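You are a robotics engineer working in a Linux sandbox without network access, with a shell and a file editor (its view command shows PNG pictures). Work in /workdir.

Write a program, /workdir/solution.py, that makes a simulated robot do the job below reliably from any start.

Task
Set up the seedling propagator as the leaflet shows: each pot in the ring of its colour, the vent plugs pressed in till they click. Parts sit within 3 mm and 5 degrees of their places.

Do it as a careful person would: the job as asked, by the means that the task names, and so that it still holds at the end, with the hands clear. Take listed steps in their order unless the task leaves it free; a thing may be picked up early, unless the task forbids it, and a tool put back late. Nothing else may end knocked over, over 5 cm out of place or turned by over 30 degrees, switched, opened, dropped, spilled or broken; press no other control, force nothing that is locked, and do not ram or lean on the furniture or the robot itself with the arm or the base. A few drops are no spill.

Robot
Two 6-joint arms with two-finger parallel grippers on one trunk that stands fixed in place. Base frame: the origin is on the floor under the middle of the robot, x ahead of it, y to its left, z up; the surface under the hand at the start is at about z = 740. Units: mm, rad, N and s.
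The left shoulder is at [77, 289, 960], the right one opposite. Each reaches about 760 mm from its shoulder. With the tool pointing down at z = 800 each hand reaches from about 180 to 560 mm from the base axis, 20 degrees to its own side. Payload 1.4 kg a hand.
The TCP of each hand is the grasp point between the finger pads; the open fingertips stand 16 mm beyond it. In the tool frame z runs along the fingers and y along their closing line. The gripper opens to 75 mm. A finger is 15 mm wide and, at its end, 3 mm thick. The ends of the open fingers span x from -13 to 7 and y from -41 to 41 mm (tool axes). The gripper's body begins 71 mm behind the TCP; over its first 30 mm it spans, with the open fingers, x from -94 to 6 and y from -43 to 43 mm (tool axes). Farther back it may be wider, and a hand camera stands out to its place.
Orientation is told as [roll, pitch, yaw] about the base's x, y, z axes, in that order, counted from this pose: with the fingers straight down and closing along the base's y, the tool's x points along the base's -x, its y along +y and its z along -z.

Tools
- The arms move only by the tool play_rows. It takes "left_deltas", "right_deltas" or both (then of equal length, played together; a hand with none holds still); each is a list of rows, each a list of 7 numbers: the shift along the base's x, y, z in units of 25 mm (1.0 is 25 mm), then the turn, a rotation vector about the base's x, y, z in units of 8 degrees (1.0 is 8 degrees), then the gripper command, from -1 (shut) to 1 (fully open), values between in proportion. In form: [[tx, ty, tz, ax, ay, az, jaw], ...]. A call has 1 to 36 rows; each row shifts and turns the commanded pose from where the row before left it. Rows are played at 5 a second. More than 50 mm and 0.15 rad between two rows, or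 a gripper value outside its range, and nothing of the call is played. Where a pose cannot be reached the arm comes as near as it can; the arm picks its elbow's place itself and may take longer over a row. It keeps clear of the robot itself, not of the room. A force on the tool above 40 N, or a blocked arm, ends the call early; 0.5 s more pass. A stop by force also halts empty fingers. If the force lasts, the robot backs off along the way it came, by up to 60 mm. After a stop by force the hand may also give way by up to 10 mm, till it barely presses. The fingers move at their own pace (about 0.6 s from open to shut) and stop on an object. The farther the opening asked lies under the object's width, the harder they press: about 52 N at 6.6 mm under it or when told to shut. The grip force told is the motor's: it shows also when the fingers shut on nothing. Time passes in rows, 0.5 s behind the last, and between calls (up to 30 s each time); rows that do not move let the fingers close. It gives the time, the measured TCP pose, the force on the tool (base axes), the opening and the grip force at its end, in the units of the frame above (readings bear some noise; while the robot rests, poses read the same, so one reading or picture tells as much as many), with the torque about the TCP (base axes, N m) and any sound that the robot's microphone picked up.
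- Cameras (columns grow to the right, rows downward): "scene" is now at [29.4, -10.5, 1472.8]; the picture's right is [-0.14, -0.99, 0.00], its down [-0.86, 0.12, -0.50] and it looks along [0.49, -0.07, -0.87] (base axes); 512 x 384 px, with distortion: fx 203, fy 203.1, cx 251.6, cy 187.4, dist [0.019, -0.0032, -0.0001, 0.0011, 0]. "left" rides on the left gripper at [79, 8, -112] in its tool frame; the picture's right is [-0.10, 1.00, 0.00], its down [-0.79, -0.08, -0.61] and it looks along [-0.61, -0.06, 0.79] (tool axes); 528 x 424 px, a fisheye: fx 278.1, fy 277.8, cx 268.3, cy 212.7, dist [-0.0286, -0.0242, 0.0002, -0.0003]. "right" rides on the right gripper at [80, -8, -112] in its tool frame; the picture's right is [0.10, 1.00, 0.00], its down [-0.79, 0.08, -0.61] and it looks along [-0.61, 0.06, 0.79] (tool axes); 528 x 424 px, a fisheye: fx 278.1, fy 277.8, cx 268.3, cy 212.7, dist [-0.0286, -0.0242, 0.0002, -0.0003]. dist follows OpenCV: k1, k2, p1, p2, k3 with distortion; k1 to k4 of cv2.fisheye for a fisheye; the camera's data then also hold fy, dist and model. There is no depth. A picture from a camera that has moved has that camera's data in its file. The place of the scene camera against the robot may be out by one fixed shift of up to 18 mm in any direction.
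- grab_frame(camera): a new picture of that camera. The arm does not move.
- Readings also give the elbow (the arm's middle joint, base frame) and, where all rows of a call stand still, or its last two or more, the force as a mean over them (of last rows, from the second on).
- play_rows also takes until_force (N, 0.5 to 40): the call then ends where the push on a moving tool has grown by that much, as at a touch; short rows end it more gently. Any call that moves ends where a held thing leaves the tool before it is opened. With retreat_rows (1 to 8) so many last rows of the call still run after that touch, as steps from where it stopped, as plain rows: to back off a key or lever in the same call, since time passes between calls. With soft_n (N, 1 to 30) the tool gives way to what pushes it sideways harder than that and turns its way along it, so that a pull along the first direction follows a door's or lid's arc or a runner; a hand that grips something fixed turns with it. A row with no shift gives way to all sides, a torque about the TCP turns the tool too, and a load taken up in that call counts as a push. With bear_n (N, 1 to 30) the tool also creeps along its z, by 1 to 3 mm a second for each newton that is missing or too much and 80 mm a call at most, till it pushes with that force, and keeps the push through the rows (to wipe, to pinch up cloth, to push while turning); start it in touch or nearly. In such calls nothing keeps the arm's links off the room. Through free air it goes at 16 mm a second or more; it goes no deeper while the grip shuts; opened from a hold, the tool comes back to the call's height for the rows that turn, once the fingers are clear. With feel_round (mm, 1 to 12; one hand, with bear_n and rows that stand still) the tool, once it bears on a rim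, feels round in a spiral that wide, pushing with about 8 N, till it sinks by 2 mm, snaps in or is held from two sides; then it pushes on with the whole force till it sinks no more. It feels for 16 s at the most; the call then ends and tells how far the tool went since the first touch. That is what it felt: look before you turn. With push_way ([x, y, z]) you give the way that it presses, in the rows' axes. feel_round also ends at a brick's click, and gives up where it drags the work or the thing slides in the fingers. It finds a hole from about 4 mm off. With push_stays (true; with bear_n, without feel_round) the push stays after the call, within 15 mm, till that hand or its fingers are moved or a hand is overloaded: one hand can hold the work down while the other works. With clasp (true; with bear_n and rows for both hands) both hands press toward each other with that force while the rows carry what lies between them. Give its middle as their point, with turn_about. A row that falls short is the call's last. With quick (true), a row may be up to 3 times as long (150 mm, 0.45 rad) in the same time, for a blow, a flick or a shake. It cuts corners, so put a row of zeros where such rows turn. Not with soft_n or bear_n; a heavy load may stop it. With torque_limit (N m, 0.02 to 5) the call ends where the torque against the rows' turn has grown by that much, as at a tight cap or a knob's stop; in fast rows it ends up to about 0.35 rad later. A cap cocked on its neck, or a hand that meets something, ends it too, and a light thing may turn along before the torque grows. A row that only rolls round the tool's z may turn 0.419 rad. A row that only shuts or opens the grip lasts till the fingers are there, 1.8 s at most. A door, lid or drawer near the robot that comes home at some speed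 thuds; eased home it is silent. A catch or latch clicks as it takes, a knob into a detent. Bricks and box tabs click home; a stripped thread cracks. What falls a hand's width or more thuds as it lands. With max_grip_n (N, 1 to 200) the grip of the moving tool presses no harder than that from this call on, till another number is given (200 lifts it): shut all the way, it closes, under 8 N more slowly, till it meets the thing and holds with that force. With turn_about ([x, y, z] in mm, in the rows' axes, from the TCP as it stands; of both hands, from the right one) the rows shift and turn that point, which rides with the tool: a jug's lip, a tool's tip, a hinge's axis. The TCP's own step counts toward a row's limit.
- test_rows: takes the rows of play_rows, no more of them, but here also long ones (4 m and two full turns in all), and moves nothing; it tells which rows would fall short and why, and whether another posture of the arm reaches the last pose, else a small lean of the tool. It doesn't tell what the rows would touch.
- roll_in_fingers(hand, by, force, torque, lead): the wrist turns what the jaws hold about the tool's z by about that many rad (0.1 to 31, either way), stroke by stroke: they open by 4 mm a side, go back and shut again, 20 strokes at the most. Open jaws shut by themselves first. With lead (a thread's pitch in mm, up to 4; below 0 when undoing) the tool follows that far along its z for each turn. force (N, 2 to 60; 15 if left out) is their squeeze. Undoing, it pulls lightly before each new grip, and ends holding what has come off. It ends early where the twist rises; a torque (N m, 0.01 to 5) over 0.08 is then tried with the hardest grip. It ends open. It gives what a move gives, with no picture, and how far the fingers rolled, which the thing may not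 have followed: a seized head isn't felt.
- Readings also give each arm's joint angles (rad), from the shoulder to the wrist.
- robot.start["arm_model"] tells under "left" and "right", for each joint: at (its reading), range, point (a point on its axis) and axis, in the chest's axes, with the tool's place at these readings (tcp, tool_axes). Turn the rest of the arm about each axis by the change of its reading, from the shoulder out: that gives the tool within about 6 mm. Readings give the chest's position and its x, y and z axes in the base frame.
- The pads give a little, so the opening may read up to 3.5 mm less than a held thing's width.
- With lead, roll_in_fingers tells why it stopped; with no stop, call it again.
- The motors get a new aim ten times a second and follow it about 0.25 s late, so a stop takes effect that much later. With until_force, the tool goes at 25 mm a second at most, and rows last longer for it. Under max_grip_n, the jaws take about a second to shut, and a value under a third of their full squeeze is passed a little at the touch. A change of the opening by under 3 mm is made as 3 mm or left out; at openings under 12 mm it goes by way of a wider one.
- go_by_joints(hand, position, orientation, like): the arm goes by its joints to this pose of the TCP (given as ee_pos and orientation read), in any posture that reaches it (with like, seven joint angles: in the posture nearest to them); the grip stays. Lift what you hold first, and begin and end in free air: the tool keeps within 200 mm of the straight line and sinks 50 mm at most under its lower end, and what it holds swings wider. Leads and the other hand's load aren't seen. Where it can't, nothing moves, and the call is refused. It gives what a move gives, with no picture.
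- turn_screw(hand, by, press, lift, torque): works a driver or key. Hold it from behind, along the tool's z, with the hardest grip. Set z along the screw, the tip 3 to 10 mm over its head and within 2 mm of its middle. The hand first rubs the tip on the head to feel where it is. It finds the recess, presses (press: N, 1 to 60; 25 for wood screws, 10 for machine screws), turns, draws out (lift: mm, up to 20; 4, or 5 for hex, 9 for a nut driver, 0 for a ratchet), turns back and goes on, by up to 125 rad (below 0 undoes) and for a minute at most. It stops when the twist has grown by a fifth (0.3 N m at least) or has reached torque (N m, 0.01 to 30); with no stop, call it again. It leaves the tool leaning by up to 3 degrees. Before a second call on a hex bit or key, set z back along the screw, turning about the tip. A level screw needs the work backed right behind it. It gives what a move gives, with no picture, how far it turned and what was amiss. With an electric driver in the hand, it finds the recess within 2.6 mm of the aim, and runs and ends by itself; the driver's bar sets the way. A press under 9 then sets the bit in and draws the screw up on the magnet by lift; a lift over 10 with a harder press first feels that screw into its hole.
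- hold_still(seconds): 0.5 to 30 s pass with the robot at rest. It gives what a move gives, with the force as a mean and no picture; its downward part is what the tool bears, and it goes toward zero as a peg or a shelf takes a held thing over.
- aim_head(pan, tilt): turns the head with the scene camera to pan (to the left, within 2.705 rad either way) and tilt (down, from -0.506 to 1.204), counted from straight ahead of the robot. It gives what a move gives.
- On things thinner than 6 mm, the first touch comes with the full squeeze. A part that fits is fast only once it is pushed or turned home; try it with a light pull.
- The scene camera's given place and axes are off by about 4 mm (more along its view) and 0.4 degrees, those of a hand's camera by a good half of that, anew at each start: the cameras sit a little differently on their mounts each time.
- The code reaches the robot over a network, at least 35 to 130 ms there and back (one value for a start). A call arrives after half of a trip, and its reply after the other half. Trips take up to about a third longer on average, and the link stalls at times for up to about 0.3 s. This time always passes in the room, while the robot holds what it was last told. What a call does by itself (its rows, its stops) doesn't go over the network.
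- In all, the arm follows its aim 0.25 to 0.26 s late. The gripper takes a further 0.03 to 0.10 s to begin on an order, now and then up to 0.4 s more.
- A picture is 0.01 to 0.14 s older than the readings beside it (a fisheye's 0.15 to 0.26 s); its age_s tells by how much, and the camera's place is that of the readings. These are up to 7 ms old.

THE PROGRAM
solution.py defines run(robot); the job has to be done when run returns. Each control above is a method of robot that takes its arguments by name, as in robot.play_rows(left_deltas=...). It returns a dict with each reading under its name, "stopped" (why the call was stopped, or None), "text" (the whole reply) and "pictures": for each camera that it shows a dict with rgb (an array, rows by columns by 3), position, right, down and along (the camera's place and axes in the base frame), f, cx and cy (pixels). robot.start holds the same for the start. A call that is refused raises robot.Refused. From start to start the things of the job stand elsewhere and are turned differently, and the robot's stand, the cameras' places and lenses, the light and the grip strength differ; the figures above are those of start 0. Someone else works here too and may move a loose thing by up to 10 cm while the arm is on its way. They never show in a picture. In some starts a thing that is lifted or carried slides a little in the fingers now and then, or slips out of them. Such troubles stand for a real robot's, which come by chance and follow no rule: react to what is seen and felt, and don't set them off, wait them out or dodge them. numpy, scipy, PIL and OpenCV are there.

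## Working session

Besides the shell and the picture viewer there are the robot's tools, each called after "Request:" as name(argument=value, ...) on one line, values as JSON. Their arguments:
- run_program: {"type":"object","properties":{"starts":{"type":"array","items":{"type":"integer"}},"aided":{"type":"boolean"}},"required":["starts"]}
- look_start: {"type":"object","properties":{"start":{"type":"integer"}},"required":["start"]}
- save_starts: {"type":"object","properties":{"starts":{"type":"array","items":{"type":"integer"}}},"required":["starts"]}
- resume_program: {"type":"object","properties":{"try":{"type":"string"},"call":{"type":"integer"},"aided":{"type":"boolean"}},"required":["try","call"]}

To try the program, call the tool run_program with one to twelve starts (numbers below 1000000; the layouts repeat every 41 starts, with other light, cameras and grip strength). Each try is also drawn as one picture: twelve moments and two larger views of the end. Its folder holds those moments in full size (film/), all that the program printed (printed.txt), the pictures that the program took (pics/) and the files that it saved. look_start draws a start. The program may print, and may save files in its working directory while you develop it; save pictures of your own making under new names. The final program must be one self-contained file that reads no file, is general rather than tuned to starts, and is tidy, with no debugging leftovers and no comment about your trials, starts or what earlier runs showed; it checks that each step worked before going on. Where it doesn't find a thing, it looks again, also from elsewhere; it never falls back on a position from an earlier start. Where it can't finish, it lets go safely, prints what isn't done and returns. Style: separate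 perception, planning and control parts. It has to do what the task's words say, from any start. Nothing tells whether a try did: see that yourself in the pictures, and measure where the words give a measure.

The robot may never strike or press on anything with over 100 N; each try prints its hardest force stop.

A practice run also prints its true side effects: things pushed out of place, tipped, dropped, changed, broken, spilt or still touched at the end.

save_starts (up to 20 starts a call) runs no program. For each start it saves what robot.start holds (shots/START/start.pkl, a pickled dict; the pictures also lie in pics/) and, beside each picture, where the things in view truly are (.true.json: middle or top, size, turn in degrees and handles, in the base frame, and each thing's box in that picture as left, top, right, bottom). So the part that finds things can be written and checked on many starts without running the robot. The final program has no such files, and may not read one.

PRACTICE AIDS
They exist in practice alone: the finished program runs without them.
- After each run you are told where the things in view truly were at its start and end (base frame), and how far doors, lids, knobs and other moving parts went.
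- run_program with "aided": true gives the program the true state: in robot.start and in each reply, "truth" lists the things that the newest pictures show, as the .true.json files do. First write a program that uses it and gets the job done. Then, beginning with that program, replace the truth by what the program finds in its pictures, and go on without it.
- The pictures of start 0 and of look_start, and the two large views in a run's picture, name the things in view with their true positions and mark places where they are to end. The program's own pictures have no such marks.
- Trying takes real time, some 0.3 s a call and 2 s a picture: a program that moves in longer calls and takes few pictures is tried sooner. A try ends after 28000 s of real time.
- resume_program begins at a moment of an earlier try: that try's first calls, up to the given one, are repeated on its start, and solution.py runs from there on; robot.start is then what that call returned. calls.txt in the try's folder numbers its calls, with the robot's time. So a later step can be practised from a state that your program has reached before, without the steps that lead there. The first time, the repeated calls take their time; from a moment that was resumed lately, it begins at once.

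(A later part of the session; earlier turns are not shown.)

```bash
cd /workdir && cat src/d_plan.py
```

```text
# ======================================================================================================================
# Planning
# ======================================================================================================================

HOVER, GUIDE_ROOM = 45.0, 33.0
# With the tool above this height the fingertips clear the tallest loose part.
SAFE_HEIGHT = TABLE + 126
APPROACH_GAP, RELEASE_GAP = 18, 10
# The arm is unsteady when its elbow is bent by less than this.
EASY_ELBOW = 0.62
TILTS, SKEWS = np.arange(-50, 61, 5) * DEG, np.array([25, -25, 45, -45]) * DEG
RELAY_COST, TRAY_COST, CLEARING_COST, SKEW_COST = 3.0, 4.0, 5.0, 10.0


class Seat:
    """Where a part goes: on which other part (None for the table), how exactly, and through which gates.

    A gate is a height above the seat at which the part enters an opening, with how well it must be lined up there.
    """

    def __init__(self, parent, pose, tolerance=np.inf, gates=()):
        self.parent, self.pose, self.tolerance, self.gates = parent, pose, tolerance, gates
        self.hover = GUIDE_ROOM + (gates[0][0] if gates else 0)

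    @property
    def world(self):
        return self.parent.world @ self.pose if self.parent else self.pose

    def miss(self, thing):
        """The step (shift and turn, in the base's axes) from a part to the nearest pose in which it fits the seat."""
        own, seat = thing.world, self.world
        if thing.kind.is_round:
            return np.r_[seat[:3, 3] - own[:3, 3], turn_between(own[:3, 2], seat[:3, 2])]
        return min((step_between(own, seat @ other) for other in thing.kind.turns), key=lambda step: length(step[3:]))

    def fault(self, thing):
        """How far the farthest corner of a part is from its place."""
        corners = thing.kind.hull.vertices * ([0.7, 0.7, 0.6] if thing.kind.is_round else 1)
        return length(carry(nudged(thing.world, self.miss(thing)), corners) - carry(thing.world, corners)).max()

    def has_taken(self, thing):
        """Whether a part that is still held is in far enough to be let go."""
        if thing.kind.is_round:
            return -self.miss(thing)[2] < self.gates[-1][0] / 2 and length(self.miss(thing)[:2]) < 8
        return self.fault(thing) < self.tolerance

    def settled(self, thing):
        """The pose of a part that stands squarely on this seat, at the spot where it is seen."""
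        local = inverse(self.world) @ thing.world
        return self.world @ make_pose([*local[:2, 3], 0], about_z(heading(local)))


class Ground:
    """What stands around the kit: the robot's deck, the leaflets, and maybe low things beside the kit's own area."""
    CELL, CORNER, SHAPE = 2.0, np.array([-100, -900]), (560, 850)

    def __init__(self, things, leaflets):
        middles, outside = np.array([thing.world[:3, 3] for thing in things]), np.ones(self.SHAPE, np.uint8)
        self.near = max(middles[:, 0].min() + 10, DECK_FRONT + 80)
        corners = list(itertools.product(*np.c_[middles.min(0), middles.max(0)]))
        self.draw(outside, np.vstack([corners, *(carry(thing.world, thing.kind.vertices) for thing in things)]), 0)
        self.unknown = np.float32(TABLE + 22 * (ndimage.distance_transform_edt(outside) * self.CELL > 26))
        places = np.moveaxis(np.indices(self.SHAPE), 0, -1) * self.CELL + self.CORNER
        self.fixed = np.float32(DECK_TOP + 14) * (places[..., 0] < DECK_FRONT + 12)
        for leaflet in leaflets:
            behind, aside = np.moveaxis((places - leaflet[:2, 3]) @ leaflet[:2, :2], -1, 0)
            sheet = TABLE + np.minimum((behind + 18) / np.tan(LEAFLET_LEAN), LEAFLET_HEIGHT)
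            self.fixed = np.maximum(self.fixed, np.float32(sheet * (np.abs(aside) < LEAFLET_HALF + 10)))

    @classmethod
    def cells(cls, points):
        return np.clip(np.rint((points[..., :2] - cls.CORNER) / cls.CELL), 0, np.array(cls.SHAPE) - 1).astype(np.int32)

    @classmethod
    def draw(cls, grid, points, value):
        cv2.fillConvexPoly(grid, cv2.convexHull(cls.cells(points)[:, ::-1].copy()), value)


class Relief:
    """The heights of all that stands on the table but the part to be moved, widened by several margins."""
    MARGINS, COSTS = (2, 5, 10, 18), (np.inf, 2.5, 0.6, 0.2)

    def __init__(self, ground, things, moved):
        self.ground, heights = ground, ground.unknown.copy()
        if moved:
            ground.draw(heights, carry(moved.world, moved.rest.sole(45)), TABLE)
        pieces = [carry(thing.world, solid.vertices) for thing in things if moved not in thing.lineage()
                  for solid in thing.kind.bulk]
        for piece in sorted(pieces, key=lambda piece: piece[:, 2].max()):
            ground.draw(heights, piece, piece[:, 2].max())
        disks = (length(np.moveaxis(np.mgrid[-9:10, -9:10], 0, -1)) * ground.CELL <= margin for margin in self.MARGINS)
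        self.layers = np.stack([cv2.dilate(np.maximum(heights, ground.fixed), np.uint8(disk)) for disk in disks], -1)

    def headroom(self, poses, points):
        """For each pose and margin, how far the lowest of the points that ride on the pose is above the relief."""
        world = points @ np.swapaxes(poses[..., :3, :3], -1, -2) + poses[..., None, :3, 3]
        cells = self.ground.cells(world)
        return (world[..., 2:] - self.layers[cells[..., 0], cells[..., 1]]).min(-2)

    def crowding(self, poses, points):
        return np.where(self.headroom(poses, points) < 1.0, self.COSTS, 0).sum(-1)

    def free_spots(self, kind, rest, room):
        """Poses within the kit's own area at which a part can rest with this much room around it."""
        places = itertools.product(np.arange(self.ground.near + 60 * rest.lies, 680, 18), range(-520, 400, 18), [TABLE])
        yaws = range(0, 360, 30) if rest.lies else [0] if kind.is_round else range(0, 180, 15)
        turns = [about_z(yaw * DEG) for yaw in yaws]
        poses = np.array([make_pose(place, axes) for place in places for axes in turns])[::5 if rest.lies else 1] @ rest.pose
        poses = poses[self.headroom(poses, rest.sole(0)[::5])[:, 2] > -1]
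        return poses[self.headroom(poses, rest.sole(room - self.MARGINS[2]))[:, 2] > -1]


class Holds:
    """Ways to hold a part: the grips, and for each the tool's pose in the part's frame."""

    def __init__(self, kind, pairs):
        self.kind, self.grips, self.tools = kind, [grip for grip, _ in pairs], np.array([tool for _, tool in pairs])
        self.costs = np.array([grip.cost for grip in self.grips])


@functools.lru_cache(maxsize=None)
def holds_of(kind, rest):
    """All grips of a resting part at all tilts at which the hand is clear of the pieces that it does not pinch."""
    pairs = []
    for grip, tilt in itertools.product(rest.grips, TILTS):
        points = carry(grip.tool(tilt), hand_points(grip.opening(APPROACH_GAP)))
        pinched = np.r_[grip.place, grip.top - 0.5]
        if kind.is_round or all(solid.distance(points[points[:, 2] > (grip.top + 6) * (solid.distance(pinched) < 0)]).min() > 2
                                for solid in kind.bulk):
            pairs.append((grip, inverse(rest.pose) @ grip.tool(tilt)))
    return Holds(kind, pairs)


class Reach:
    """Tells what poses of the tool cost one arm."""

    def __init__(self, eye):
        self.eye, self.shunned = eye, []

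    def strain(self, tools, fine):
        """Little where the arm is at ease, the camera looks down at the work and nothing has gone wrong before."""
        eye = self.eye
        joints, raised = eye.joints_for(tools), eye.joints_for(make_pose(HOVER * UP) @ tools)
        margin = np.minimum(eye.arm.margin(joints), eye.arm.margin(raised) + 0.08)
        camera = tools[..., :3, :3] @ eye.camera.pose[:3, 3]
        slant, ahead = np.arccos(unit(camera)[..., 2]) / DEG, tools[..., 0, 3] + camera[..., 0] - DECK_FRONT
        cost = 2.5 * ramp(margin, 0.4, 0.05) ** 2 + 0.15 * (joints[..., 4] - np.pi / 2) ** 2 + 0.04 * joints[..., 5] ** 2
        cost += (1.0 if fine else 0.3) * ((slant - 45) / 21) ** 2 * (1 + ramp(slant, 60, 85))
        cost += 8 * ramp(margin, 0.14, 0.02) + 3 * ramp(ahead, 25, -10) + 6 * fine * ramp(slant, 22, 12)
        for other in self.shunned:
            apart = (tools - other)[..., :3, :] / [0.5, 0.5, 0.5, 90]
            cost += 2 * np.exp(-(apart ** 2).sum((-2, -1)))
        return np.where((margin > 0.02) & (ahead > -10), cost, np.inf)

    def strains(self, holds, poses, fine, steepest=0.55):
        """For poses of a part and holds on it: the tool's poses for each of the part's turns, and their strain.

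        The fingers' closing line should be level, and may be no steeper than given.
        """
        tools = (poses[..., None, :, :] @ holds.kind.turns)[..., None, :, :, :] @ holds.tools[:, None]
        slopes = np.abs(tools[..., 2, 1])
        able, costs = (slopes < steepest) & (tools[..., 2, 2] < -0.42), np.full(slopes.shape, np.inf)
        costs[able] = self.strain(tools[able], fine) + 5 * slopes[able]
        return tools, costs + holds.costs[:, None]

    def least_strains(self, holds, poses, fine):
        """The strain for each of many poses of a part and each hold, at the best of the part's turns."""
        return np.concatenate([self.strains(holds, some, fine, 0.25)[1].min(-1)
                               for some in np.array_split(poses, len(poses) // 30 + 1)])

    def best_tools(self, holds, pose, relief, gap, fine, leeway=0.0):
        """For each hold on a part at one pose: the cost and the tool's pose at the best of the part's turns."""
        tools, costs = self.strains(holds, pose, fine)
        for grip, tool, cost in zip(holds.grips, tools, costs):
            able, points = np.isfinite(cost), hand_points(grip.width, grip.opening(gap))
            cost[able] += relief.crowding(make_pose(leeway * UP) @ tool[able], points)
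        return costs.min(1), tools[np.arange(len(costs)), costs.argmin(1)]


class Move:
    """A plan to carry a part to a seat: by which arm and grip, and with which poses of the tool at its start and end."""

    def __init__(self, cost, thing, eye, grip, start, end, seat):
        self.cost, self.thing, self.eye, self.grip, self.seat = cost, thing, eye, grip, seat
        self.start, self.hold, self.end = start, inverse(thing.world) @ start, end
        self.skew = np.arcsin(min(abs(self.hold[2, 1]), 0.8))
        self.opening = grip.opening(APPROACH_GAP + grip.extra_gap(self.skew))


def cheapest(moves):
    return min(moves, key=lambda move: move.cost)


class Planner:
    """Chooses arms, grips, free spots, viewpoints and paths for the scene as it is known now."""

    def __init__(self, scene, eyes, leaflets):
        self.scene, self.eyes, self.ground = scene, eyes, Ground(scene.things, leaflets)
        self.reaches = {eye: Reach(eye) for eye in eyes}

    def relief(self, moved=None, without=()):
        return Relief(self.ground, [thing for thing in self.scene.things if thing not in without], moved)

    def shun(self, eye, tool):
        self.reaches[eye].shunned.append(tool)

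    # Moves

    def _ends(self, thing, pose, relief, gap=APPROACH_GAP, fine=False):
        """The costs and tool poses at one end of a part's move, for each arm and hold."""
        holds = holds_of(thing.kind, thing.rest)
        found = [reach.best_tools(holds, pose, relief, gap, fine) for reach in self.reaches.values()]
        return np.array([costs for costs, _ in found]), np.array([tools for _, tools in found])

    def _start(self, thing, relief):
        """The costs and tool poses for taking a part. One that lies may be met askew; it turns as the fingers close."""
        costs, tools = self._ends(thing, thing.world, relief)
        grip = thing.rest.grips[0]
        pivot = make_pose(carry(thing.world @ inverse(thing.rest.pose), [*grip.place, 0]))
        for skew in (skew for skew in SKEWS if thing.rest.lies and grip.opening(12 + grip.extra_gap(skew)) < WIDEST):
            pose = pivot @ make_pose(axes=about_z(skew)) @ inverse(pivot) @ thing.world
            other_costs, other_tools = self._ends(thing, pose, relief, APPROACH_GAP + grip.extra_gap(skew))
            better = other_costs + SKEW_COST * abs(skew) < costs
            costs[better], tools[better] = other_costs[better] + SKEW_COST * abs(skew), other_tools[better]
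        return costs, tools

    def _strains(self, thing, poses, fine):
        holds = holds_of(thing.kind, thing.rest)
        return np.stack([reach.least_strains(holds, poses, fine) for reach in self.reaches.values()], 1)

    def _move(self, thing, start, end, later, seat):
        """The move with the arm and hold that suit both its ends best; later is the cost of what must follow it."""
        costs = start[0] + end[0] + later
        arm, k = np.unravel_index(np.argmin(costs), costs.shape)
        grip = holds_of(thing.kind, thing.rest).grips[k]
        return Move(costs[arm, k], thing, self.eyes[arm], grip, start[1][arm, k], end[1][arm, k], seat)

    def _relay(self, thing, start, spots, relief, onward):
        """The best move to one of some free spots, given what the way on from there costs with each arm and hold."""
        strains = self._strains(thing, spots, False)
        tolls = RELAY_COST + 0.002 * length(spots[:, :3, 3] - thing.world[:3, 3])
        bounds = (start[0] + strains).min((1, 2)) + (strains + onward).min((1, 2)) + tolls
        best = self._move(thing, start, start, np.inf, Seat(None, thing.world))
        for tried, k in enumerate(np.argsort(bounds)[:300]):
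            if bounds[k] + 0.2 + 0.03 * tried >= best.cost:
                break
            end = self._ends(thing, spots[k], relief)
            later = (end[0] + onward).min() + tolls[k]
            best = cheapest([best, self._move(thing, start, end, later, Seat(None, spots[k]))])
        return best

    def _toward(self, thing, seat, relief):
        """The move straight to a seat, or to a free spot from which the part is taken anew."""
        start = self._start(thing, relief)
        if thing.rest is not thing.kind.rests[0]:
            best = self._righting(thing, start, relief, 30)
            return best if np.isfinite(best.cost) else self._righting(thing, start, relief, 16)
        end = self._ends(thing, seat.world, relief, RELEASE_GAP, True)
        best = self._move(thing, start, end, 0, seat)
        for room, worth_it in ((30, start[0].min() + end[0].min() + RELAY_COST), (16, 1000)):
            if best.cost > worth_it:
                spots = relief.free_spots(thing.kind, thing.rest, room)
                best = cheapest([best, self._relay(thing, start, spots, relief, end[0])])
        return best

    def _righting(self, thing, start, relief, room):
        """The move that turns a fallen part a quarter turn toward upright, or first lays it where that is easier."""
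        kind, rest = thing.kind, thing.rest
        spots = relief.free_spots(kind, kind.rests[kind.rests.index(rest) - 1], room)
        best = self._relay(thing, start, spots, relief, 0)
        if best.cost > start[0].min() + 2 * RELAY_COST and len(spots):
            easiest = spots[np.unique(self._strains(thing, spots, False).argmin(0))]
            onward = np.min([self._ends(thing, spot, relief)[0] for spot in easiest], 0) + RELAY_COST
            best = cheapest([best, self._relay(thing, start, relief.free_spots(kind, rest, room), relief, onward)])
        return best

    def _with_clearing(self, thing, plan):
        """The move that a plan gives or, if it is much better without some small parts, a move of one of those."""
        best = plan(self.relief(thing))
        loose = [other for other in self.scene.things if other.kind.is_round and not other.parent and other is not thing]
        if best.cost < 3 * CLEARING_COST or not loose:
            return best
        bare = plan(self.relief(thing, loose))
        points = hand_points(bare.opening)
        needed = np.vstack([carry(bare.start, points), carry(bare.end, points), carry(bare.seat.world, thing.rest.sole(8))])

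        def room(kind, poses):
            low = needed[needed[:, 2] < TABLE + kind.height + 3, :2]
            return length(poses[..., None, :2, 3] - low).min(-1, initial=np.inf) - kind.vertices[:, 0].max()

        blockers = [other for other in loose if room(other.kind, other.world) < 20]
        cost = bare.cost + CLEARING_COST * len(blockers)
        moves = []
        for other in blockers if cost < best.cost else []:
            relief = self.relief(other)
            spots = relief.free_spots(other.kind, other.rest, 20)
            spots = spots[room(other.kind, spots) > 32]
            moves.append(self._relay(other, self._start(other, relief), spots, relief, 0))
        return cheapest(moves) if any(np.isfinite(move.cost) for move in moves) else best

    def move(self, thing, seat):
        """The next move on a part's way to its seat."""
        return self._with_clearing(thing, lambda relief: self._toward(thing, seat, relief))

    def first_of(self, seats):
        """The next move for several parts whose order is free: that of the part which would lose most by waiting."""
        moves = [self.move(thing, seat) for thing, seat in seats.items()]
        others = [thing for thing in self.scene.things if thing not in seats]

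        def loss(thing, move):
            placed = [Thing(other.kind, pose=seat.world) for other, seat in seats.items() if other is not thing]
            last = self._toward(thing, seats[thing], Relief(self.ground, others + placed, thing))
            return min(last.cost, 50) - move.cost - (CLEARING_COST if move.thing is not thing else 0)

        return moves[np.argmax([loss(*pair) for pair in zip(seats, moves)])] if len(moves) > 1 else moves[0]

    def pair_off(self, things, seats):
        """The order of two like seats in which they suit two like parts best."""
        return min((seats, seats[::-1]),
                   key=lambda order: sum(min(self.move(*pair).cost, 50) for pair in zip(things, order)))

    def tray_move(self, tray, places):
        """A move of the empty tray to a spot that the arms reach much better, or None if it is well where it is."""
        relief = self.relief(tray)
        spots = np.concatenate([[tray.world], relief.free_spots(tray.kind, tray.rest, 26)])
        totals = 0.01 * length(spots[:, :3, 3] - spots[0, :3, 3])
        for thing, place in places.items():
            taking = np.minimum(self._start(thing, self.relief(thing))[0], 30)
            seating = np.minimum(self._strains(thing, spots @ place, True), 30)
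            totals += np.minimum((taking + seating).min((1, 2)), taking.min() + seating.min((1, 2)) + RELAY_COST + 0.5)
        self.totals = totals  # dbg
        start = self._start(tray, relief)
        best = cheapest(self._move(tray, start, self._ends(tray, spots[k], relief), totals[k] + TRAY_COST,
                                   Seat(None, spots[k])) for k in np.argsort(totals)[:40])
        return best if best.cost < totals[0] else None

    @staticmethod
    def _hold_now(move):
        return Holds(move.thing.kind, [(move.grip, inverse(move.thing.world) @ move.eye.tool.world)])

    def seating(self, move, seat):
        """The cost and the tool's pose for putting a part on a seat as it is held now."""
        costs, tools = self.reaches[move.eye].best_tools(self._hold_now(move), seat.world, self.relief(move.thing),
                                                         RELEASE_GAP, True, leeway=3 if seat.parent else 9)
        return costs[0], tools[0]

    def aside(self, move):
        """A free spot nearby at which a part can be set down as it is held now, or None."""
        kind, relief = move.thing.kind, self.relief(move.thing)
        for rest, room in itertools.product(kind.rests, (30, 16)):
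            spots = relief.free_spots(kind, rest, room)
            costs = 0.01 * length(spots[:, :3, 3] - move.thing.world[:3, 3])
            costs += self.reaches[move.eye].least_strains(self._hold_now(move), spots, False)[:, 0]
            for seat in (Seat(None, spots[k]) for k in np.argsort(costs)[:60]):
                if np.isfinite(self.seating(move, seat)[0]):
                    return seat
        return None

    # Viewpoints

    @staticmethod
    def _riding_points(opening, held):
        load = [held.kind.rests[0].sole(0), held.kind.hull.vertices] if held else []
        return np.vstack([hand_points(round(opening)), *(carry(held.pose, points) for points in load)])

    def _view_costs(self, shot, thing, tools, held=None):
        costs = self.reaches[shot.eye].strain(tools, False)
        costs += self.relief(held).crowding(make_pose(-15 * UP) @ tools, self._riding_points(shot.opening, held))
        costs += 3 * ramp(unit(carry(tools, shot.eye.camera.pose[:3, 3]) - thing.middle)[:, 2], np.cos(35 * DEG), 1)
        for k in np.flatnonzero(np.isfinite(costs)):
            costs[k] += 6 * (1 - self.scene.would_see(shot, tools[k], thing))
        return costs

    def outlooks(self, thing, shots, count=3):
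        """Arms and poses from which an empty hand sees a thing well, each from another side; shots give the cameras."""
        place, tools = thing.middle, []
        above = max(SAFE_HEIGHT + 15 - place[2], thing.kind.height / 2 + 70)
        for yaw, tilt, back in itertools.product(range(-90, 91, 30), (-15, 5, 25, 45), (0, 40)):
            axes = about_z(yaw * DEG) @ about_y(-tilt * DEG) @ FINGERS_DOWN
            way = axes[:, 2] / axes[2, 2] * above + back * unit(axes[:, 0] * [1, 1, 0])
            tools.append(make_pose(place + way, axes))
        tools, found = np.array(tools), []
        costs = np.array([self._view_costs(shot, thing, tools) for shot in shots])
        cameras = carry(tools, shots[0].eye.camera.pose[:3, 3])
        while len(found) < count and np.isfinite(costs.min()):
            arm, k = np.unravel_index(np.argmin(costs), costs.shape)
            found.append((shots[arm].eye, tools[k]))
            costs += 6 * ramp(length(cameras - cameras[k]), 200, 40)
        return found

    def beside(self, shot, held, tool, thing):
        """A pose near a given one from which the camera sees a thing past the large part that the hand holds."""
        tools = np.array([shifted(tool, way) for reach in (90, 150) for way in circle(reach, 0, count=8)] + [tool])
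        costs = self._view_costs(shot, thing, tools, held) + 0.006 * length(tools[:, :3, 3] - tool[:3, 3])
        return tools[np.argmin(costs)] if np.isfinite(costs.min()) else tool

    # Paths

    def path(self, eye, start, goal, opening, held=None):
        """Legs of joint waypoints from start to goal: up, across as low as is safe, and down."""
        relief, points = self.relief(held), self._riding_points(opening, held)
        ends, tries = [eye.tool_at(start), eye.tool_at(goal)], []
        for height in np.arange(min(ends[0][2, 3], ends[1][2, 3], 1050), 1060, 12):
            rises = [max(height - end[2, 3], 0) for end in ends]
            up, down = (eye.arm.within(eye.joints_for(np.array([shifted(end, z * UP) for z in np.linspace(0, rise, 8)])),
                                       min(EASY_ELBOW, joints[2])) for end, rise, joints in zip(ends, rises, (start, goal)))
            across = np.linspace(up[-1], down[-1], 40)
            room = relief.headroom(np.array([eye.tool_at(joints) for joints in across]), points)[:, -1].min()
            tries.append((min(room, 22), -height, [up, across, down[::-1]]))
            if room > 22:
                break
        return max(tries, key=lambda entry: entry[:2])[2]
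```

```bash
cd /workdir && sed -n 1,330p src/e_control.py
```

```text
# ======================================================================================================================
# Control
# ======================================================================================================================

# Poses of the left hand (mirrored for the right) high above the table: x, y, z, tilt and yaw in degrees.
PARK = (230, 430, 1000, 0, 0)
SURVEYS = [[(430, 400, 970, 10, 0), (500, 250, 970, 15, 0), (400, 160, 970, 10, -10), (230, 120, 980, 0, -10), PARK],
           [(320, 540, 950, 0, 40), (500, 470, 950, 30, 0), (540, 330, 950, 30, -25), (500, 90, 950, 25, -10),
            (330, 60, 940, 5, -55), (290, 270, 950, -10, 0), PARK]]
# What a miss counts for (in mm) for each mm or rad along and about x, y and z.
MISS_WEIGHTS = np.array([1, 1, 0.4, 20, 20, 70])
# Where a part is tried in turn when it catches on a rim: mm along and across the line of sight.
PECKS = [(0, 0), (0, 0), (-1.5, 0), (1.5, 0), (0, 1.3), (0, -1.3), (-2.8, 0), (2.8, 0)]
MAX_ROUNDS, MAX_ATTEMPTS = 100, 16


class Mishap(Exception):
    """A move went wrong, and the job goes on from how things stand now."""


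class Unfinished(Exception):
    """A step of the job cannot be done."""


def raised(step, height):
    return step + np.r_[height * UP, 0, 0, 0]


class Hand:
    """Moves one arm and its gripper.

    Friction lets each joint rest anywhere in a band around its command. The band's middle drifts and is learnt.
    """
    BAND = np.array([0.0025, 0.019, 0.008, 0.006, 0.005, 0.004])
    STRIDE = 3.5

    def __init__(self, robot, side, belief):
        self.robot, self.side, self.arm = robot, side, Arm(side)
        tool = self.arm.forward(self._read_joints(robot.start))
        self.eye = Eye(self.arm, inverse(tool) @ camera_pose(robot.start["pictures"][side]), belief)
        self.jaw, self.parked, self.clicked, self.shot = WIDEST, False, False, None
        self.move, self.width = None, 0.0
        self._read(robot.start)
        self.command, self.middle = self.joints, np.zeros(6)

    @property
    def tool(self):
        return self.eye.tool.world

    @property
    def held(self):
        return self.move.thing if self.move else None

    def _read_joints(self, reply):
        """The third of the seven readings belongs to no joint of these arms."""
        return np.delete(reply[self.side + "_joint angles"], 2)

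    def _read(self, reply):
        self.joints = self._read_joints(reply)
        self.opening, self.force = reply[self.side + "_opening"], np.array(reply[self.side + "_contact_force"])
        if self.held and self.held.kind.snaps and any(word in str(reply.get("heard")) for word in ("snap", "click")):
            self.clicked = True
        self.eye.posture.read(self.joints)

    def play(self, commands, rests=1, **options):
        """Plays commands for the joints, one a row."""
        rows, last = [], self.arm.forward(self.command)
        for pose in map(self.arm.forward, commands):
            step = step_between(last, pose)
            parts = int(max(length(step[:3]) / 48, length(step[3:]) / 0.14)) + 1
            rows, last = rows + [[*step[:3] / 25 / parts, *step[3:] / (8 * DEG) / parts]] * parts, pose
        rows = [[*map(float, row), 2 * self.jaw / WIDEST - 1] for row in rows + [[0] * 6] * rests]
        self.parked = False
        for first in range(0, len(rows), 36):
            reply = self.robot.play_rows(**{self.side + "_deltas": rows[first:first + 36]}, **options)
            self._read(reply)
            DBG.played(self, commands, reply)  # dbg
            if reply["stopped"] or "out of reach" in reply["text"]:
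                self.restart()
                reason = (reply["stopped"] or "out of reach").split(": ")[-1].split(";")[0]
                raise Mishap(f"the {self.side} arm was stopped ({reason})")
        self.command = commands[-1] if len(commands) else self.command

    def restart(self):
        """Makes the pose in which the arm stands its commanded one."""
        reply = self.robot.hold_still(seconds=1.0)
        self._read(reply)
        self.command, self.middle = self.joints, np.zeros(6)
        with contextlib.suppress(self.robot.Refused):
            self._read(self.robot.go_by_joints(hand=self.side, position=reply[self.side + "_ee_pos"],
                                               orientation=reply[self.side + "_orientation"],
                                               like=reply[self.side + "_joint angles"]))

    def follow(self, waypoints, learn=True, rests=1):
        """Takes the joints through waypoints, with the command of each moving joint at the leading end of its band."""
        commands, last, ways = [], self.joints, np.zeros(6)
        for joints in waypoints:
            moving = np.abs(joints - last) > 0.0004
            ways, last = np.where(moving, np.sign(joints - last), ways), np.where(moving, joints, last)
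            command = last + self._bounded(self.middle, last) + ways * self.BAND
            commands.append(np.clip(command, *self.arm.LIMITS.T + [[0.005], [-0.005]]))
        self.play(commands, rests + 3 * int(min(self.joints[2], last[2]) < EASY_ELBOW + 0.15))
        lag = self.command - self.joints
        if np.abs(lag).max() > 0.15:
            DBG.note("RESTART", lag.round(3).tolist())  # dbg
            self.restart()
        elif learn:
            friction = np.where(ways, ways * self.BAND, np.clip(lag - self.middle, -self.BAND, self.BAND))
            self.middle = self._bounded(self.middle + 0.4 * (lag - friction - self.middle), self.joints)
        if self.held and self.opening < self.width - 3.5:
            raise Mishap(f"the {self.held.kind.name} slipped")

    @staticmethod
    def _bounded(middle, joints):
        """A nearly stretched arm falls shorter of its command than a bent one."""
        bound = 0.04 + 0.06 * ramp(joints[2], 0.8, 0.65)
        return np.clip(middle, -bound, bound)

    def relax(self):
        """Stops pushing on whatever the hand touches."""
        self.follow([self.joints])

    def travel(self, legs):
        """Follows legs of waypoints, each with a gentle start and end."""
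        waypoints = [self.joints]
        for leg in (leg for leg in legs if np.abs(leg[-1] - leg[0]).max() > 0.002):
            poses = [self.arm.forward(joints) for joints in leg]
            steps = np.array([step_between(*pair) for pair in zip(poses, poses[1:])])
            needs = [length(steps[:, :3]) / 28, length(steps[:, 3:]) / 0.085, np.abs(np.diff(leg, axis=0)).max(1) / 0.05]
            times = np.r_[0, np.cumsum(np.max(needs, 0) + 1e-6)]
            marks = times[-1] * (1 - np.cos(np.linspace(0, np.pi, int(times[-1]) + 5)[1:])) / 2
            waypoints += list(np.array([np.interp(marks, times, column) for column in leg.T]).T)
        self.follow(waypoints, rests=2)

    def go_high(self, x, y, z, tilt, yaw):
        """Goes straight to a pose high above the table, given as for the left hand."""
        axes = about_z(self.arm.sign * yaw * DEG) @ about_y(-tilt * DEG) @ FINGERS_DOWN
        self.travel([np.linspace(self.joints, self.arm.inverse(make_pose([x, self.arm.sign * y, z], axes)), 20)])

    def _change(self, frame, step, spare_shoulder):
        """The change of the joints for a small step of a frame that rides with the tool."""
        weights = np.array([1, 1, 1, 25, 25, 60])
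        slopes = self.arm.jacobian(self.joints + self.eye.posture.offsets, frame.world[:3, 3]) * weights[:, None]
        slopes[:, 1] *= not spare_shoulder
        return np.linalg.solve(slopes.T @ slopes + 4 * np.eye(6), slopes.T @ (step * weights))

    def steer(self, frame, step, spare_shoulder=False, learn=True, elbow=0.46):
        """Shifts a frame that rides with the tool, and turns the tool about it.

        The shoulder's joint sticks and then jumps, so small steps are left to the others, at the cost of a slight lean.
        """
        pivot = make_pose(frame.world[:3, 3])

        def way(count):
            tools = [nudged(pivot, step * k / count) @ inverse(pivot) @ self.tool for k in range(1, count + 1)]
            return self.arm.within(self.eye.joints_for(np.array(tools)), elbow)

        if length(step[:3]) > 9 and not spare_shoulder or length(step[3:]) > 0.06:
            rows = max(length(step[:3]) / 11, length(step[3:]) / 0.04, np.abs(way(1) - self.joints).max() / 0.035)
            waypoints = way(int(rows) + 2)
        else:
            change = self._change(frame, step, spare_shoulder or abs(self._change(frame, step, False)[1]) < 0.014)
            rows = int(np.abs(change).max() / 0.035) + 2
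            waypoints = self.arm.within(np.linspace(self.joints, self.joints + change, rows + 1)[1:])
        self.follow(waypoints, learn)

    def settle(self, frame, miss, tolerance):
        """Steers a frame that rides with the tool until its miss, as the readings give it, is within the tolerance."""
        for attempt in range(6):
            if length(miss() * MISS_WEIGHTS) < tolerance * (1 + 0.15 * attempt):
                break
            self.steer(frame, miss())

    def lower(self, frame, miss, floor, gate=0.0):
        """Lowers a frame in short steps till it is this high above where it has no miss; tells if the way was free.

        Once it is well past the height of a gate, it is pushed on against some rubbing.
        """
        aim = -miss()[2]
        while aim > floor:
            aim = max(aim - self.STRIDE, floor)
            self.steer(frame, raised(miss(), aim), learn=False)
            lag = -miss()[2] - aim
            DBG.note("   lower", aim, miss(), self.force)  # dbg
            if lag > 8 or lag > 2.5 and self.force[2] > (6 if aim + lag < gate - 3 else 3):
                return False
        return True

    def press(self, frame):
        """Pushes straight down, harder and harder, till something clicks. Each joint leads by its share of the load."""
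        start, lead = self.command, self.arm.jacobian(self.joints, frame.world[:3, 3])[2] / -self.arm.STIFFNESS
        force = 0
        while not self.clicked and force < 27:
            force += 3
            self.play([start + lead * (force - 1.5), start + lead * force])
        DBG.note("pressed", force, self.force, self.clicked)  # dbg
        self.play([start + lead * force * k / 3 for k in (2, 1, 0)])
        return self.clicked

    def rise(self, height):
        if height > 3:
            self.steer(self.eye.tool, raised(np.zeros(6), height), elbow=min(EASY_ELBOW, self.joints[2]))

    def set_jaw(self, opening, **options):
        self.jaw = float(opening)
        self.play([], rests=2, **options)

    def shoot(self):
        reply = self.robot.grab_frame(camera=self.side)
        DBG.shot(self, reply)  # dbg
        self.shot = Shot(self.eye, reply["pictures"][self.side], self.opening, self.held)
        return self.shot

    def park(self):
        if not self.parked:
            self.rise(920 - self.tool[2, 3])
            self.go_high(*PARK)
            self.parked = True


class Workplace:
    """Both hands and what they see: looking, searching, taking and putting."""

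    def __init__(self, robot, parts):
        self.robot, self.scene, self.planner, self.aim = robot, Scene(parts), None, None
        self.hands = {hand.eye: hand for hand in (Hand(robot, side, self.scene.belief) for side in ("left", "right"))}

    # Moving about

    def park(self, but=None):
        for hand in self.hands.values():
            if hand is not but:
                hand.park()

    def go_over(self, hand, tool, height=0.0, opening=None):
        """Takes a hand to some height over a pose, with the other one out of the way. An empty hand keeps high."""
        self.aim, tool = (hand.eye, tool), shifted(tool, height * UP)
        self.park(but=hand)
        if opening:
            hand.rise(SAFE_HEIGHT - hand.tool[2, 3])
            hand.jaw = float(opening)
        goal = hand.arm.within(hand.eye.joints_for(tool), EASY_ELBOW)
        hand.travel(self.planner.path(hand.eye, hand.joints, goal, opening or hand.opening, hand.held))
        if length(step_between(hand.tool, tool) * [1, 1, 1, 150, 150, 150]) > 40:
            raise Mishap(f"the {hand.side} hand did not get there")

    # Looking

    def begin(self):
        """Finds the leaflets with the head's camera and the parts with those of the hands."""
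        self.park()
        self.robot.aim_head(pan=0.0, tilt=0.85)
        leaflets = find_leaflets(self.robot.grab_frame(camera="scene")["pictures"]["scene"])
        self.survey()
        self.planner = Planner(self.scene, list(self.hands), leaflets)

    def survey(self):
        """Looks over the whole table for the lost parts; if one is missing, again from elsewhere and less strictly."""
        shots = []
        for poses, least in zip(SURVEYS, (0.5, 0.35)):
            self.park()
            for hand in self.hands.values():
                hand.jaw = WIDEST
                for pose in poses:
                    hand.go_high(*pose)
                    shots.append(hand.shoot())
                    self.scene.calibrate(shots[-1])
                hand.parked = True
            self.scene.survey(shots, least)
            for hand in self.hands.values():
                hand.eye.move_to(hand.joints)
            DBG.scene(self, "survey")  # dbg
            if not self.scene.lost:
                return
        raise Unfinished("not found: " + ", ".join(thing.kind.name for thing in self.scene.lost))

    def look(self, hand, *shifted_things):
        """Takes a picture and updates the scene, allowing for some things having been shifted a little."""
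        for thing in shifted_things:
            self.scene.belief.loosen(thing, thing.spread(2.5, yaw=1.5))
        tracks = self.scene.observe(hand.shoot())
        DBG.tracks(self, hand, tracks)  # dbg
        return tracks

    def look_again(self, hand, *shifted_things):
        """Lets the arm come to rest and takes another picture, allowing for more play in the arm than is usual."""
        hand.play([], rests=4)
        self.scene.belief.loosen(hand.eye.tool, 3 * Eye.PLAY)
        DBG.note("AGAIN")  # dbg
        return self.look(hand, *shifted_things)

    def expect(self, hand, thing, tracks):
        """Makes sure that the picture shows a thing where it was seen last or, if it is hidden, what it is joined to."""
        def shows():
            joined = [track for other, track in tracks.items() if other.root is thing.root and track.good]
            return tracks[thing].good or tracks[thing].in_view < 0.5 and sum(track.count for track in joined) > 40

        if not shows():
            tracks = self.look_again(hand, thing.root)
        if not shows():
            self.scene.doubted.add(thing)
            raise Mishap(f"the {thing.kind.name} is not where it was")

    def check_load(self, hand, *shifted_things):
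        """Looks at the held part, which may have slid or turned between the pads."""
        thing = hand.held
        self.scene.belief.loosen(thing, SLIDING, PAD_MIDDLE)
        tracks = self.look(hand, *shifted_things)
        if tracks[thing].match < 0.75 and tracks[thing].in_view > 0.5:
            poses = [slid(thing.pose, angle * DEG, way) for angle in (-24, -12, 0, 12, 24) for way in (0, 4)]
            if self.scene.refit(thing, hand.shot, hand.eye.tool, poses, 3 * SLIDING, max(40, 0.7 * tracks[thing].count), 0.7):
                tracks = self.scene.observe(hand.shot)
        return tracks

    def try_seat(self, hand, thing, seat):
        """Tests in the last picture whether a part has come to rest on its seat after all."""
        pose = inverse(seat.parent.world) @ nudged(thing.world, seat.miss(thing))
        return self.scene.refit(thing, hand.shot, seat.parent, [pose], thing.spread(1, 1, 1, 1))

    def search(self, thing, seat):
        """Looks from several sides for a part that a picture has missed: in its place, on its seat and nearby."""
        shots, near_seat, glimpsed = [], seat and length(seat.miss(thing)[:2]) < 40, False
        for eye, tool in self.planner.outlooks(thing, [hand.shot for hand in self.hands.values()]):
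            hand = self.hands[eye]
            self.go_over(hand, tool, opening=WIDEST)
            track = self.look(hand, thing.root)[thing]
            if self.scene.reconsider(thing, hand.shot) or track.convincing or near_seat and self.try_seat(hand, thing, seat):
                self.scene.doubted.discard(thing)
```

```bash
cd /workdir && sed -n 330,620p src/e_control.py
```

```text
                self.scene.doubted.discard(thing)
                return True
            shots.append(hand.shot)
            if self.scene.relocate(thing, shots):
                DBG.note("relocated", thing.kind.name, thing.world[:3, 3])  # dbg
                return True
            glimpsed |= track.match > 0.3 and thing.parent is not None
        if glimpsed:
            self.scene.doubted.discard(thing)
        return glimpsed

    # Taking and putting

    def take(self, move):
        """Grips a part and lifts it."""
        hand, thing, grip = self.hands[move.eye], move.thing, move.grip
        tool = thing.world @ move.hold

        def miss(height):
            return lambda: raised(step_between(hand.tool, thing.world @ move.hold), height)

        def look(*shifted_things):
            tracks = self.look(hand, *shifted_things)
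            if self.scene.reconsider(thing, hand.shot):
                raise Mishap(f"the {thing.kind.name} rests otherwise than it seemed to")
            return tracks

        self.go_over(hand, tool, max(HOVER, SAFE_HEIGHT - tool[2, 3]), move.opening)
        self.expect(hand, thing, look(thing.root))
        for height, tolerance in ((grip.depth + 9, 2.5), (0, 1.6)):
            hand.settle(hand.eye.tool, miss(height), tolerance)
            if not look()[thing].good and self.look_again(hand)[thing].absent:
                raise Mishap(f"the {thing.kind.name} is not where it was")
        hand.settle(hand.eye.tool, miss(0), 1.0)
        DBG.note("grasp miss", miss(0)())  # dbg
        if length(miss(0)() * MISS_WEIGHTS) < 4:
            hand.set_jaw(0, max_grip_n=grip.squeeze)
        DBG.note("closed", hand.opening, grip.width)  # dbg
        if not -4.5 < hand.opening - grip.width < 1.5 + 3 * move.skew:
            hand.set_jaw(move.opening, max_grip_n=200)
            self.scene.doubted.add(thing)
            raise Mishap(f"the fingers missed the {thing.kind.name}")
        self.scene.attach(thing, hand.eye.tool, IN_HAND + 6 * move.skew * SLIDING, squeezed(thing, move.hold, hand.tool))
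        hand.move, hand.width, hand.clicked = move, hand.opening, False
        self.look(hand)
        hand.rise(20)
        self.check_load(hand)

    def put(self, hand, seat):
        """Sets the held part on a seat and lets go of it."""
        thing, (cost, tool) = hand.held, self.planner.seating(hand.move, seat)
        if not np.isfinite(cost):
            DBG.note("seating", hand.eye.joints_for(seat.world @ inverse(thing.world) @ hand.tool).round(2).tolist())  # dbg
            raise Mishap(f"the {thing.kind.name} cannot be put down as it is held")
        if seat.parent and not thing.kind.is_round:
            self.go_over(hand, self.planner.beside(hand.shot, thing, shifted(tool, seat.hover * UP), seat.parent))
            self.expect(hand, seat.parent, self.check_load(hand, seat.parent))
            tool = self.planner.seating(hand.move, seat)[1]
        self.go_over(hand, tool, seat.hover)
        self.come_near(hand, seat)
        if seat.gates:
            self.guide_in(hand, seat)
        else:
            hand.lower(thing, lambda: seat.miss(thing), -4)
            self.check_load(hand)
        self.let_go(hand, seat)

    def come_near(self, hand, seat):
        """Looks at the held part and its seat from the height at which both show well, then goes most of the way down."""
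        thing = hand.held
        if seat.parent and thing.kind.is_round:
            self.expect(hand, seat.parent, self.check_load(hand, seat.parent.root))
        else:
            self.check_load(hand)
        if seat.parent and thing in self.scene.doubted:
            raise Mishap(f"the {thing.kind.name} does not show in the hand")
        hand.settle(thing, lambda: raised(seat.miss(thing), seat.hover - 22), 2.5)

    def guide_in(self, hand, seat):
        """Lowers the held part through the seat's gates; where it catches it is lifted and tried a little aside."""
        thing, gates = hand.held, seat.gates
        ahead = unit((seat.world[:3, 3] - hand.eye.camera.world[:3, 3]) * [1, 1, 0])
        for along, across in PECKS:
            offset = np.r_[along * ahead + across * np.cross(UP, ahead), 0, 0, 0]

            def miss():
                return seat.miss(thing) + offset

            for (height, tolerance), (floor, _) in zip(gates, [*gates[1:], (-6, 0)]):
                self.line_up(hand, lambda: raised(miss(), height + 3), tolerance)
                hand.steer(thing, raised(miss(), height - 2.5), spare_shoulder=True, learn=False)
                DBG.note("entered", raised(miss(), height), hand.force)  # dbg
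                if not hand.lower(thing, miss, floor + 3, height):
                    break
            if not hand.clicked:
                self.check_load(hand)
            DBG.note("down", seat.miss(thing), "fault", seat.fault(thing), hand.force)  # dbg
            if hand.clicked or seat.has_taken(thing) and (not thing.kind.snaps or hand.press(thing)):
                return
            left = -seat.miss(thing)[2]
            if thing.kind.is_round:
                hand.rise(seat.hover - left)
                self.scene.belief.loosen(thing, TURNING, PAD_MIDDLE)
                self.come_near(hand, seat)
            else:
                gates = [gate for gate in seat.gates if gate[0] < left + 7] or seat.gates[-1:]
                hand.rise(gates[0][0] + 3 - left)
        raise Mishap(f"the {thing.kind.name} does not go in")

    def line_up(self, hand, miss, tolerance):
        """Steers and looks in turn till a picture shows the held part where it should be."""
        for _ in range(4):
            hand.settle(hand.held, miss, tolerance)
            self.look(hand)
            DBG.note("align", miss())  # dbg
            if length(miss() * MISS_WEIGHTS) < 1.4 * tolerance:
                return
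        hand.settle(hand.held, miss, tolerance)

    def let_go(self, hand, seat):
        """Opens the fingers, draws them up and looks at how the part stands."""
        thing, grip = hand.held, hand.move.grip
        hand.relax()
        pose = thing.world if seat.parent else thing.rest.below(thing.world)
        self.scene.attach(thing, seat.parent, thing.spread(1, 1, 1, 1), pose)
        hand.move = None
        hand.set_jaw(grip.opening(RELEASE_GAP), max_grip_n=200)
        hand.rise(grip.depth + 14)
        convincing = self.look(hand)[thing].convincing
        if seat.parent and not (convincing and seat.fault(thing) < seat.tolerance):
            self.try_seat(hand, thing, seat)
        if not convincing:
            self.scene.doubted.add(thing)
        DBG.note("released", seat.miss(thing), "fault", seat.fault(thing))  # dbg
        DBG.scene(self, "put", thing)  # dbg

    def empty_hands(self):
        """After a mishap, sets down what a hand still holds and notes what it has lost."""
        for hand in (hand for hand in self.hands.values() if hand.held):
            thing, move = hand.held, hand.move
            hand.play([], rests=4)
            if hand.opening < hand.width / 2:
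                self.scene.attach(thing, None, thing.spread(5, yaw=3), thing.rest.below(thing.world))
                self.scene.doubted.add(thing)
                self.scene.fallen.add(thing)
                hand.move = None
            elif hand.clicked:
                self.let_go(hand, move.seat)
            else:
                hand.width = hand.opening
                seat = self.planner.aside(move)
                if seat is None:
                    raise Unfinished(f"there is no room to set the {thing.kind.name} down")
                self.put(hand, seat)

    def end(self):
        """Leaves nothing in the hands and takes them out of the way."""
        for hand in self.hands.values():
            with contextlib.suppress(Mishap, self.robot.Refused):
                if hand.held:
                    thing, below = hand.held, Seat(None, hand.held.rest.below(hand.held.world))
                    hand.move = None
                    hand.lower(thing, lambda: raised(np.zeros(6), below.miss(thing)[2]), -4)
                    hand.set_jaw(min(hand.opening + 14, WIDEST))
            for _ in range(3):
                with contextlib.suppress(Mishap, self.robot.Refused):
                    hand.park()


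class Job:
    """The steps of the leaflet, each of them checked before the next begins."""

    def __init__(self, robot):
        tray, rack, dome, tube, gauge = (Thing(make()) for make in (make_tray, make_rack, make_dome, make_tube, make_float))
        pots, plugs = {colour: Thing(make_pot(colour)) for colour in RINGS}, [Thing(kind) for kind in [make_plug()] * 2]
        self.tray, self.plugs, self.steps = tray, plugs, [[rack], [tube], [gauge], list(pots.values()), [dome], plugs]
        self.seats = {rack: Seat(tray, make_pose(TRAY_FLOOR * UP), 3.0, [(LEDGE - TRAY_FLOOR, 1.3), (3.5, 0.6)]),
                      tube: Seat(rack, np.eye(4), 4.5, [(PLATE, 0.6)]),
                      gauge: Seat(tube, make_pose(TUBE_FLOOR * UP), 4.5, [(40, 0.6)]),
                      dome: Seat(tray, make_pose(LEDGE * UP), 4.8, [(48, 2.5), (RIM - LEDGE, 0.8)])}
        for colour, pot in pots.items():
            self.seats[pot] = Seat(rack, make_pose([*RINGS[colour], 0]), 5.0, [(PLATE, 1.0)])
        for plug, x in zip(plugs, VENTS):
            self.seats[plug] = Seat(dome, make_pose([x, 0, ROOF - STUB]), 4.5, [(STUB, 0.6)])
        plain = [tray, rack, dome, pots["yellow"], pots["blue"], pots["orange"], gauge, *plugs]
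        self.place = Workplace(robot, [*plain, pots["white"], tube])
        self.scene, self.done, self.snapped = self.place.scene, set(), set()
        self.attempts, self.searches = collections.Counter(), collections.Counter()
        self.tray_is_placed = False

    @property
    def to_do(self):
        return [thing for step in self.steps for thing in step if thing not in self.done]

    def run(self):
        for _ in range(MAX_ROUNDS):
            try:
                if not self.place.planner:
                    self.place.begin()
                self.place.empty_hands()
                self.clear_doubts()
                self.check_seats()
                if self.doubts():
                    continue
                if not self.to_do:
                    return
                self.carry_out(self.next_move())
            except (Mishap, self.place.robot.Refused, np.linalg.LinAlgError) as mishap:
                print(f"Trying again: {mishap}.")
                if self.place.aim:
                    self.place.planner.shun(*self.place.aim)
                DBG.note("MISHAP", str(mishap))  # dbg
        raise Unfinished("too much went wrong")

    def doubts(self):
        """The parts that a picture has missed, but for those under the dome and those that were often missed wrongly."""
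        covered = [thing for step in self.steps[:4] for thing in step] if self.steps[4][0] in self.done else []
        return [thing for thing in self.scene.parts
                if thing in self.scene.doubted and thing not in covered and self.searches[thing] < 3]

    def clear_doubts(self):
        while self.doubts():
            thing = self.doubts()[0]
            seat, was_done = self.seats.get(thing), thing in self.done
            DBG.note("SEARCH", thing.kind.name); DBG.focus = [thing]  # dbg
            self.searches[thing] += 1
            if self.place.search(thing, seat):
                if was_done and thing.parent is not seat.parent:
                    self.done.discard(thing)
            elif was_done:
                self.scene.doubted.discard(thing)
            else:
                self.scene.give_up(thing)
                self.place.survey()

    def check_seats(self):
        """Ticks off the parts that are seen on their seats. After the last of several, their base is looked over."""
        for step in self.steps:
            for thing in (thing for thing in step if thing not in self.done):
                seat = self.seats[thing]
                fits = seat.fault(thing) < seat.tolerance * (0.9 + 0.1 * self.attempts[thing])
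                if thing.parent is seat.parent and (thing in self.snapped if thing.kind.snaps else fits):
                    self.scene.attach(thing, seat.parent, thing.spread(0.6, 0.1, 0.1, 0.4), seat.settled(thing))
                    self.done.add(thing)
                    DBG.note("DONE", thing.kind.name)  # dbg
                    if len(step) > 1 and self.done.issuperset(step):
                        self.scene.doubted.add(seat.parent)
                        self.searches.clear()

    def next_move(self):
        planner = self.place.planner
        if not self.tray_is_placed:
            places = {self.tray: np.eye(4)}
            for thing in self.to_do:
                places[thing] = places[self.seats[thing].parent] @ self.seats[thing].pose
            move = planner.tray_move(self.tray, {thing: places[thing] for thing in self.to_do})
            if move and self.attempts[self.tray] < 3:
                return move
            self.tray_is_placed = True
        things = [thing for thing in next(step for step in self.steps if self.to_do[0] in step) if thing not in self.done]
        if things == self.plugs:
            self.seats.update(zip(things, planner.pair_off(things, [self.seats[thing] for thing in things])))
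        return planner.first_of({thing: self.seats[thing] for thing in things})

    def carry_out(self, move):
        thing, hand = move.thing, self.place.hands[move.eye]
        if not np.isfinite(move.cost):
            raise Unfinished(f"there is no way to bring the {thing.kind.name} to its place")
        if self.attempts[thing] >= MAX_ATTEMPTS:
            raise Unfinished(f"the {thing.kind.name} could not be fitted")
        DBG.move(thing, move)  # dbg
        self.attempts[thing] += 1
        self.searches[thing] = 0
        self.place.take(move)
        try:
            self.place.put(hand, move.seat)
        finally:
            if hand.clicked and thing.kind.snaps:
                self.snapped.add(thing)
        self.tray_is_placed = True


def run(robot):
    job = Job(robot)
    try:
        job.run()
        print("The propagator is set up.")
    except Exception as reason:
        DBG.note(traceback.format_exc())  # dbg
        print(f"Stopped: {reason}. Not in place: {', '.join(thing.kind.name for thing in job.to_do)}.")
    job.place.end()
```

```bash
cd /workdir && export OMP_NUM_THREADS=1 OPENBLAS_NUM_THREADS=1 && cat tmp/fakeall.sh && timeout 560 bash tmp/fakeall.sh | tail -50
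```

```text
export OMP_NUM_THREADS=1 OPENBLAS_NUM_THREADS=1; cd /workdir
python tmp/fake.py $(seq 0 2 28) > tmp/f0.txt 2>&1 &
python tmp/fake.py $(seq 1 2 29) > tmp/f1.txt 2>&1; wait
cat tmp/f0.txt tmp/f1.txt | sort -n | sed -E 's/ [a-z]{2}:[lr][0-9]+\/-?[0-9]+\([012]\.[0-9]\)( |$)/ /g; s/ [a-z]{2}:[lr][0-9]+\/-?[0-9]+\([012]\.[0-9]\)( |$)/ /g; s/ [a-z]{2}:[lr][0-9]+\/-?[0-9]+\([012]\.[0-9]\)( |$)/ /g; s/calls.*cpu//' | cut -c1-400
0 sim 567  18 tr:r10/15(8.3)> do:l47/35(2.8) 
1 sim 516  11 or:r42/35(3.2) do:l47/40(9.0)> do:r47/35(3.0) 
2 sim 486  16 do:r13/35(2.7) 
3 sim 548  15 do:l47/10(0.0) 
4 sim 519  10 tu:r22/-25(5.3)> pl:l28/10(0.0) 
5 sim 735  15 tr:r10/20(28.7)> bl:r42/10(3.2)> ye:r42/10(3.5)> ra:r26/45(6.8)> pl:l28/20(3.4)> do:l13/55(10.8)> pl:l28/20(4.2)> 
6 sim 534  16 ra:r26/25(4.1) do:l13/25(5.6)> 
7 sim 538  11 do:l47/25(0.9) 
8 sim 570  11 tr:r10/15(14.8)> do:l13/45(16.7)> do:r13/50(9.0)> 
9 sim 518  18 do:l47/25(0.8) 
10 sim 561  15 do:l13/25(1.0) pl:r28/-10(4.5) 
11 sim 528  13 do:l13/10(0.1) 
12 sim 484  20 ye:r42/40(4.6) 
13 sim 573  20 wh:r42/50(8.1)> do:l47/35(11.7)> do:l13/45(7.3) pl:l28/40(4.4)
14 sim 568  15 tr:r10/15(16.3)> ra:r7/40(4.3) do:l47/20(4.0)> 
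15 sim 557  12 tr:l10/25(18.3)> ra:r26/40(7.6) or:r42/35(3.0) pl:l28/35(3.8)
16 sim 508  13 do:l13/40(5.1) 
17 sim 603  15 tu:l22/35(3.4) wh:l42/45(7.5) ye:r42/10(4.1)> do:l13/40(4.9) 
18 sim 494  14 do:l47/40(4.4) 
19 sim 526  13 do:l13/20(0.4) 
20 sim 512  11 do:l13/10(3.9)> 
21 sim 539  16 do:l13/15(0.2) 
22 sim 564  14 ra:r7/35(3.9) do:l47/25(4.0)> pl:r28/50(8.4)> 
23 sim 559  14 ye:r42/40(5.5)> 
24 sim 509  13 do:l47/10(0.0) 
25 sim 498  13 do:l13/20(0.7) 
26 sim 572  16 wh:r42/10(3.3)> ra:r16/45(20.2)> ye:r42/40(4.4) do:l13/45(8.2)> 
27 sim 527  13 ra:r26/25(3.7)> or:r42/35(3.3) 
28 sim 567  16 tu:r22/-30(5.7)> fl:r12/-50(5.6)> bl:r42/-10(3.6) 
29 sim 479  14 or:r42/-10(5.0) 
```

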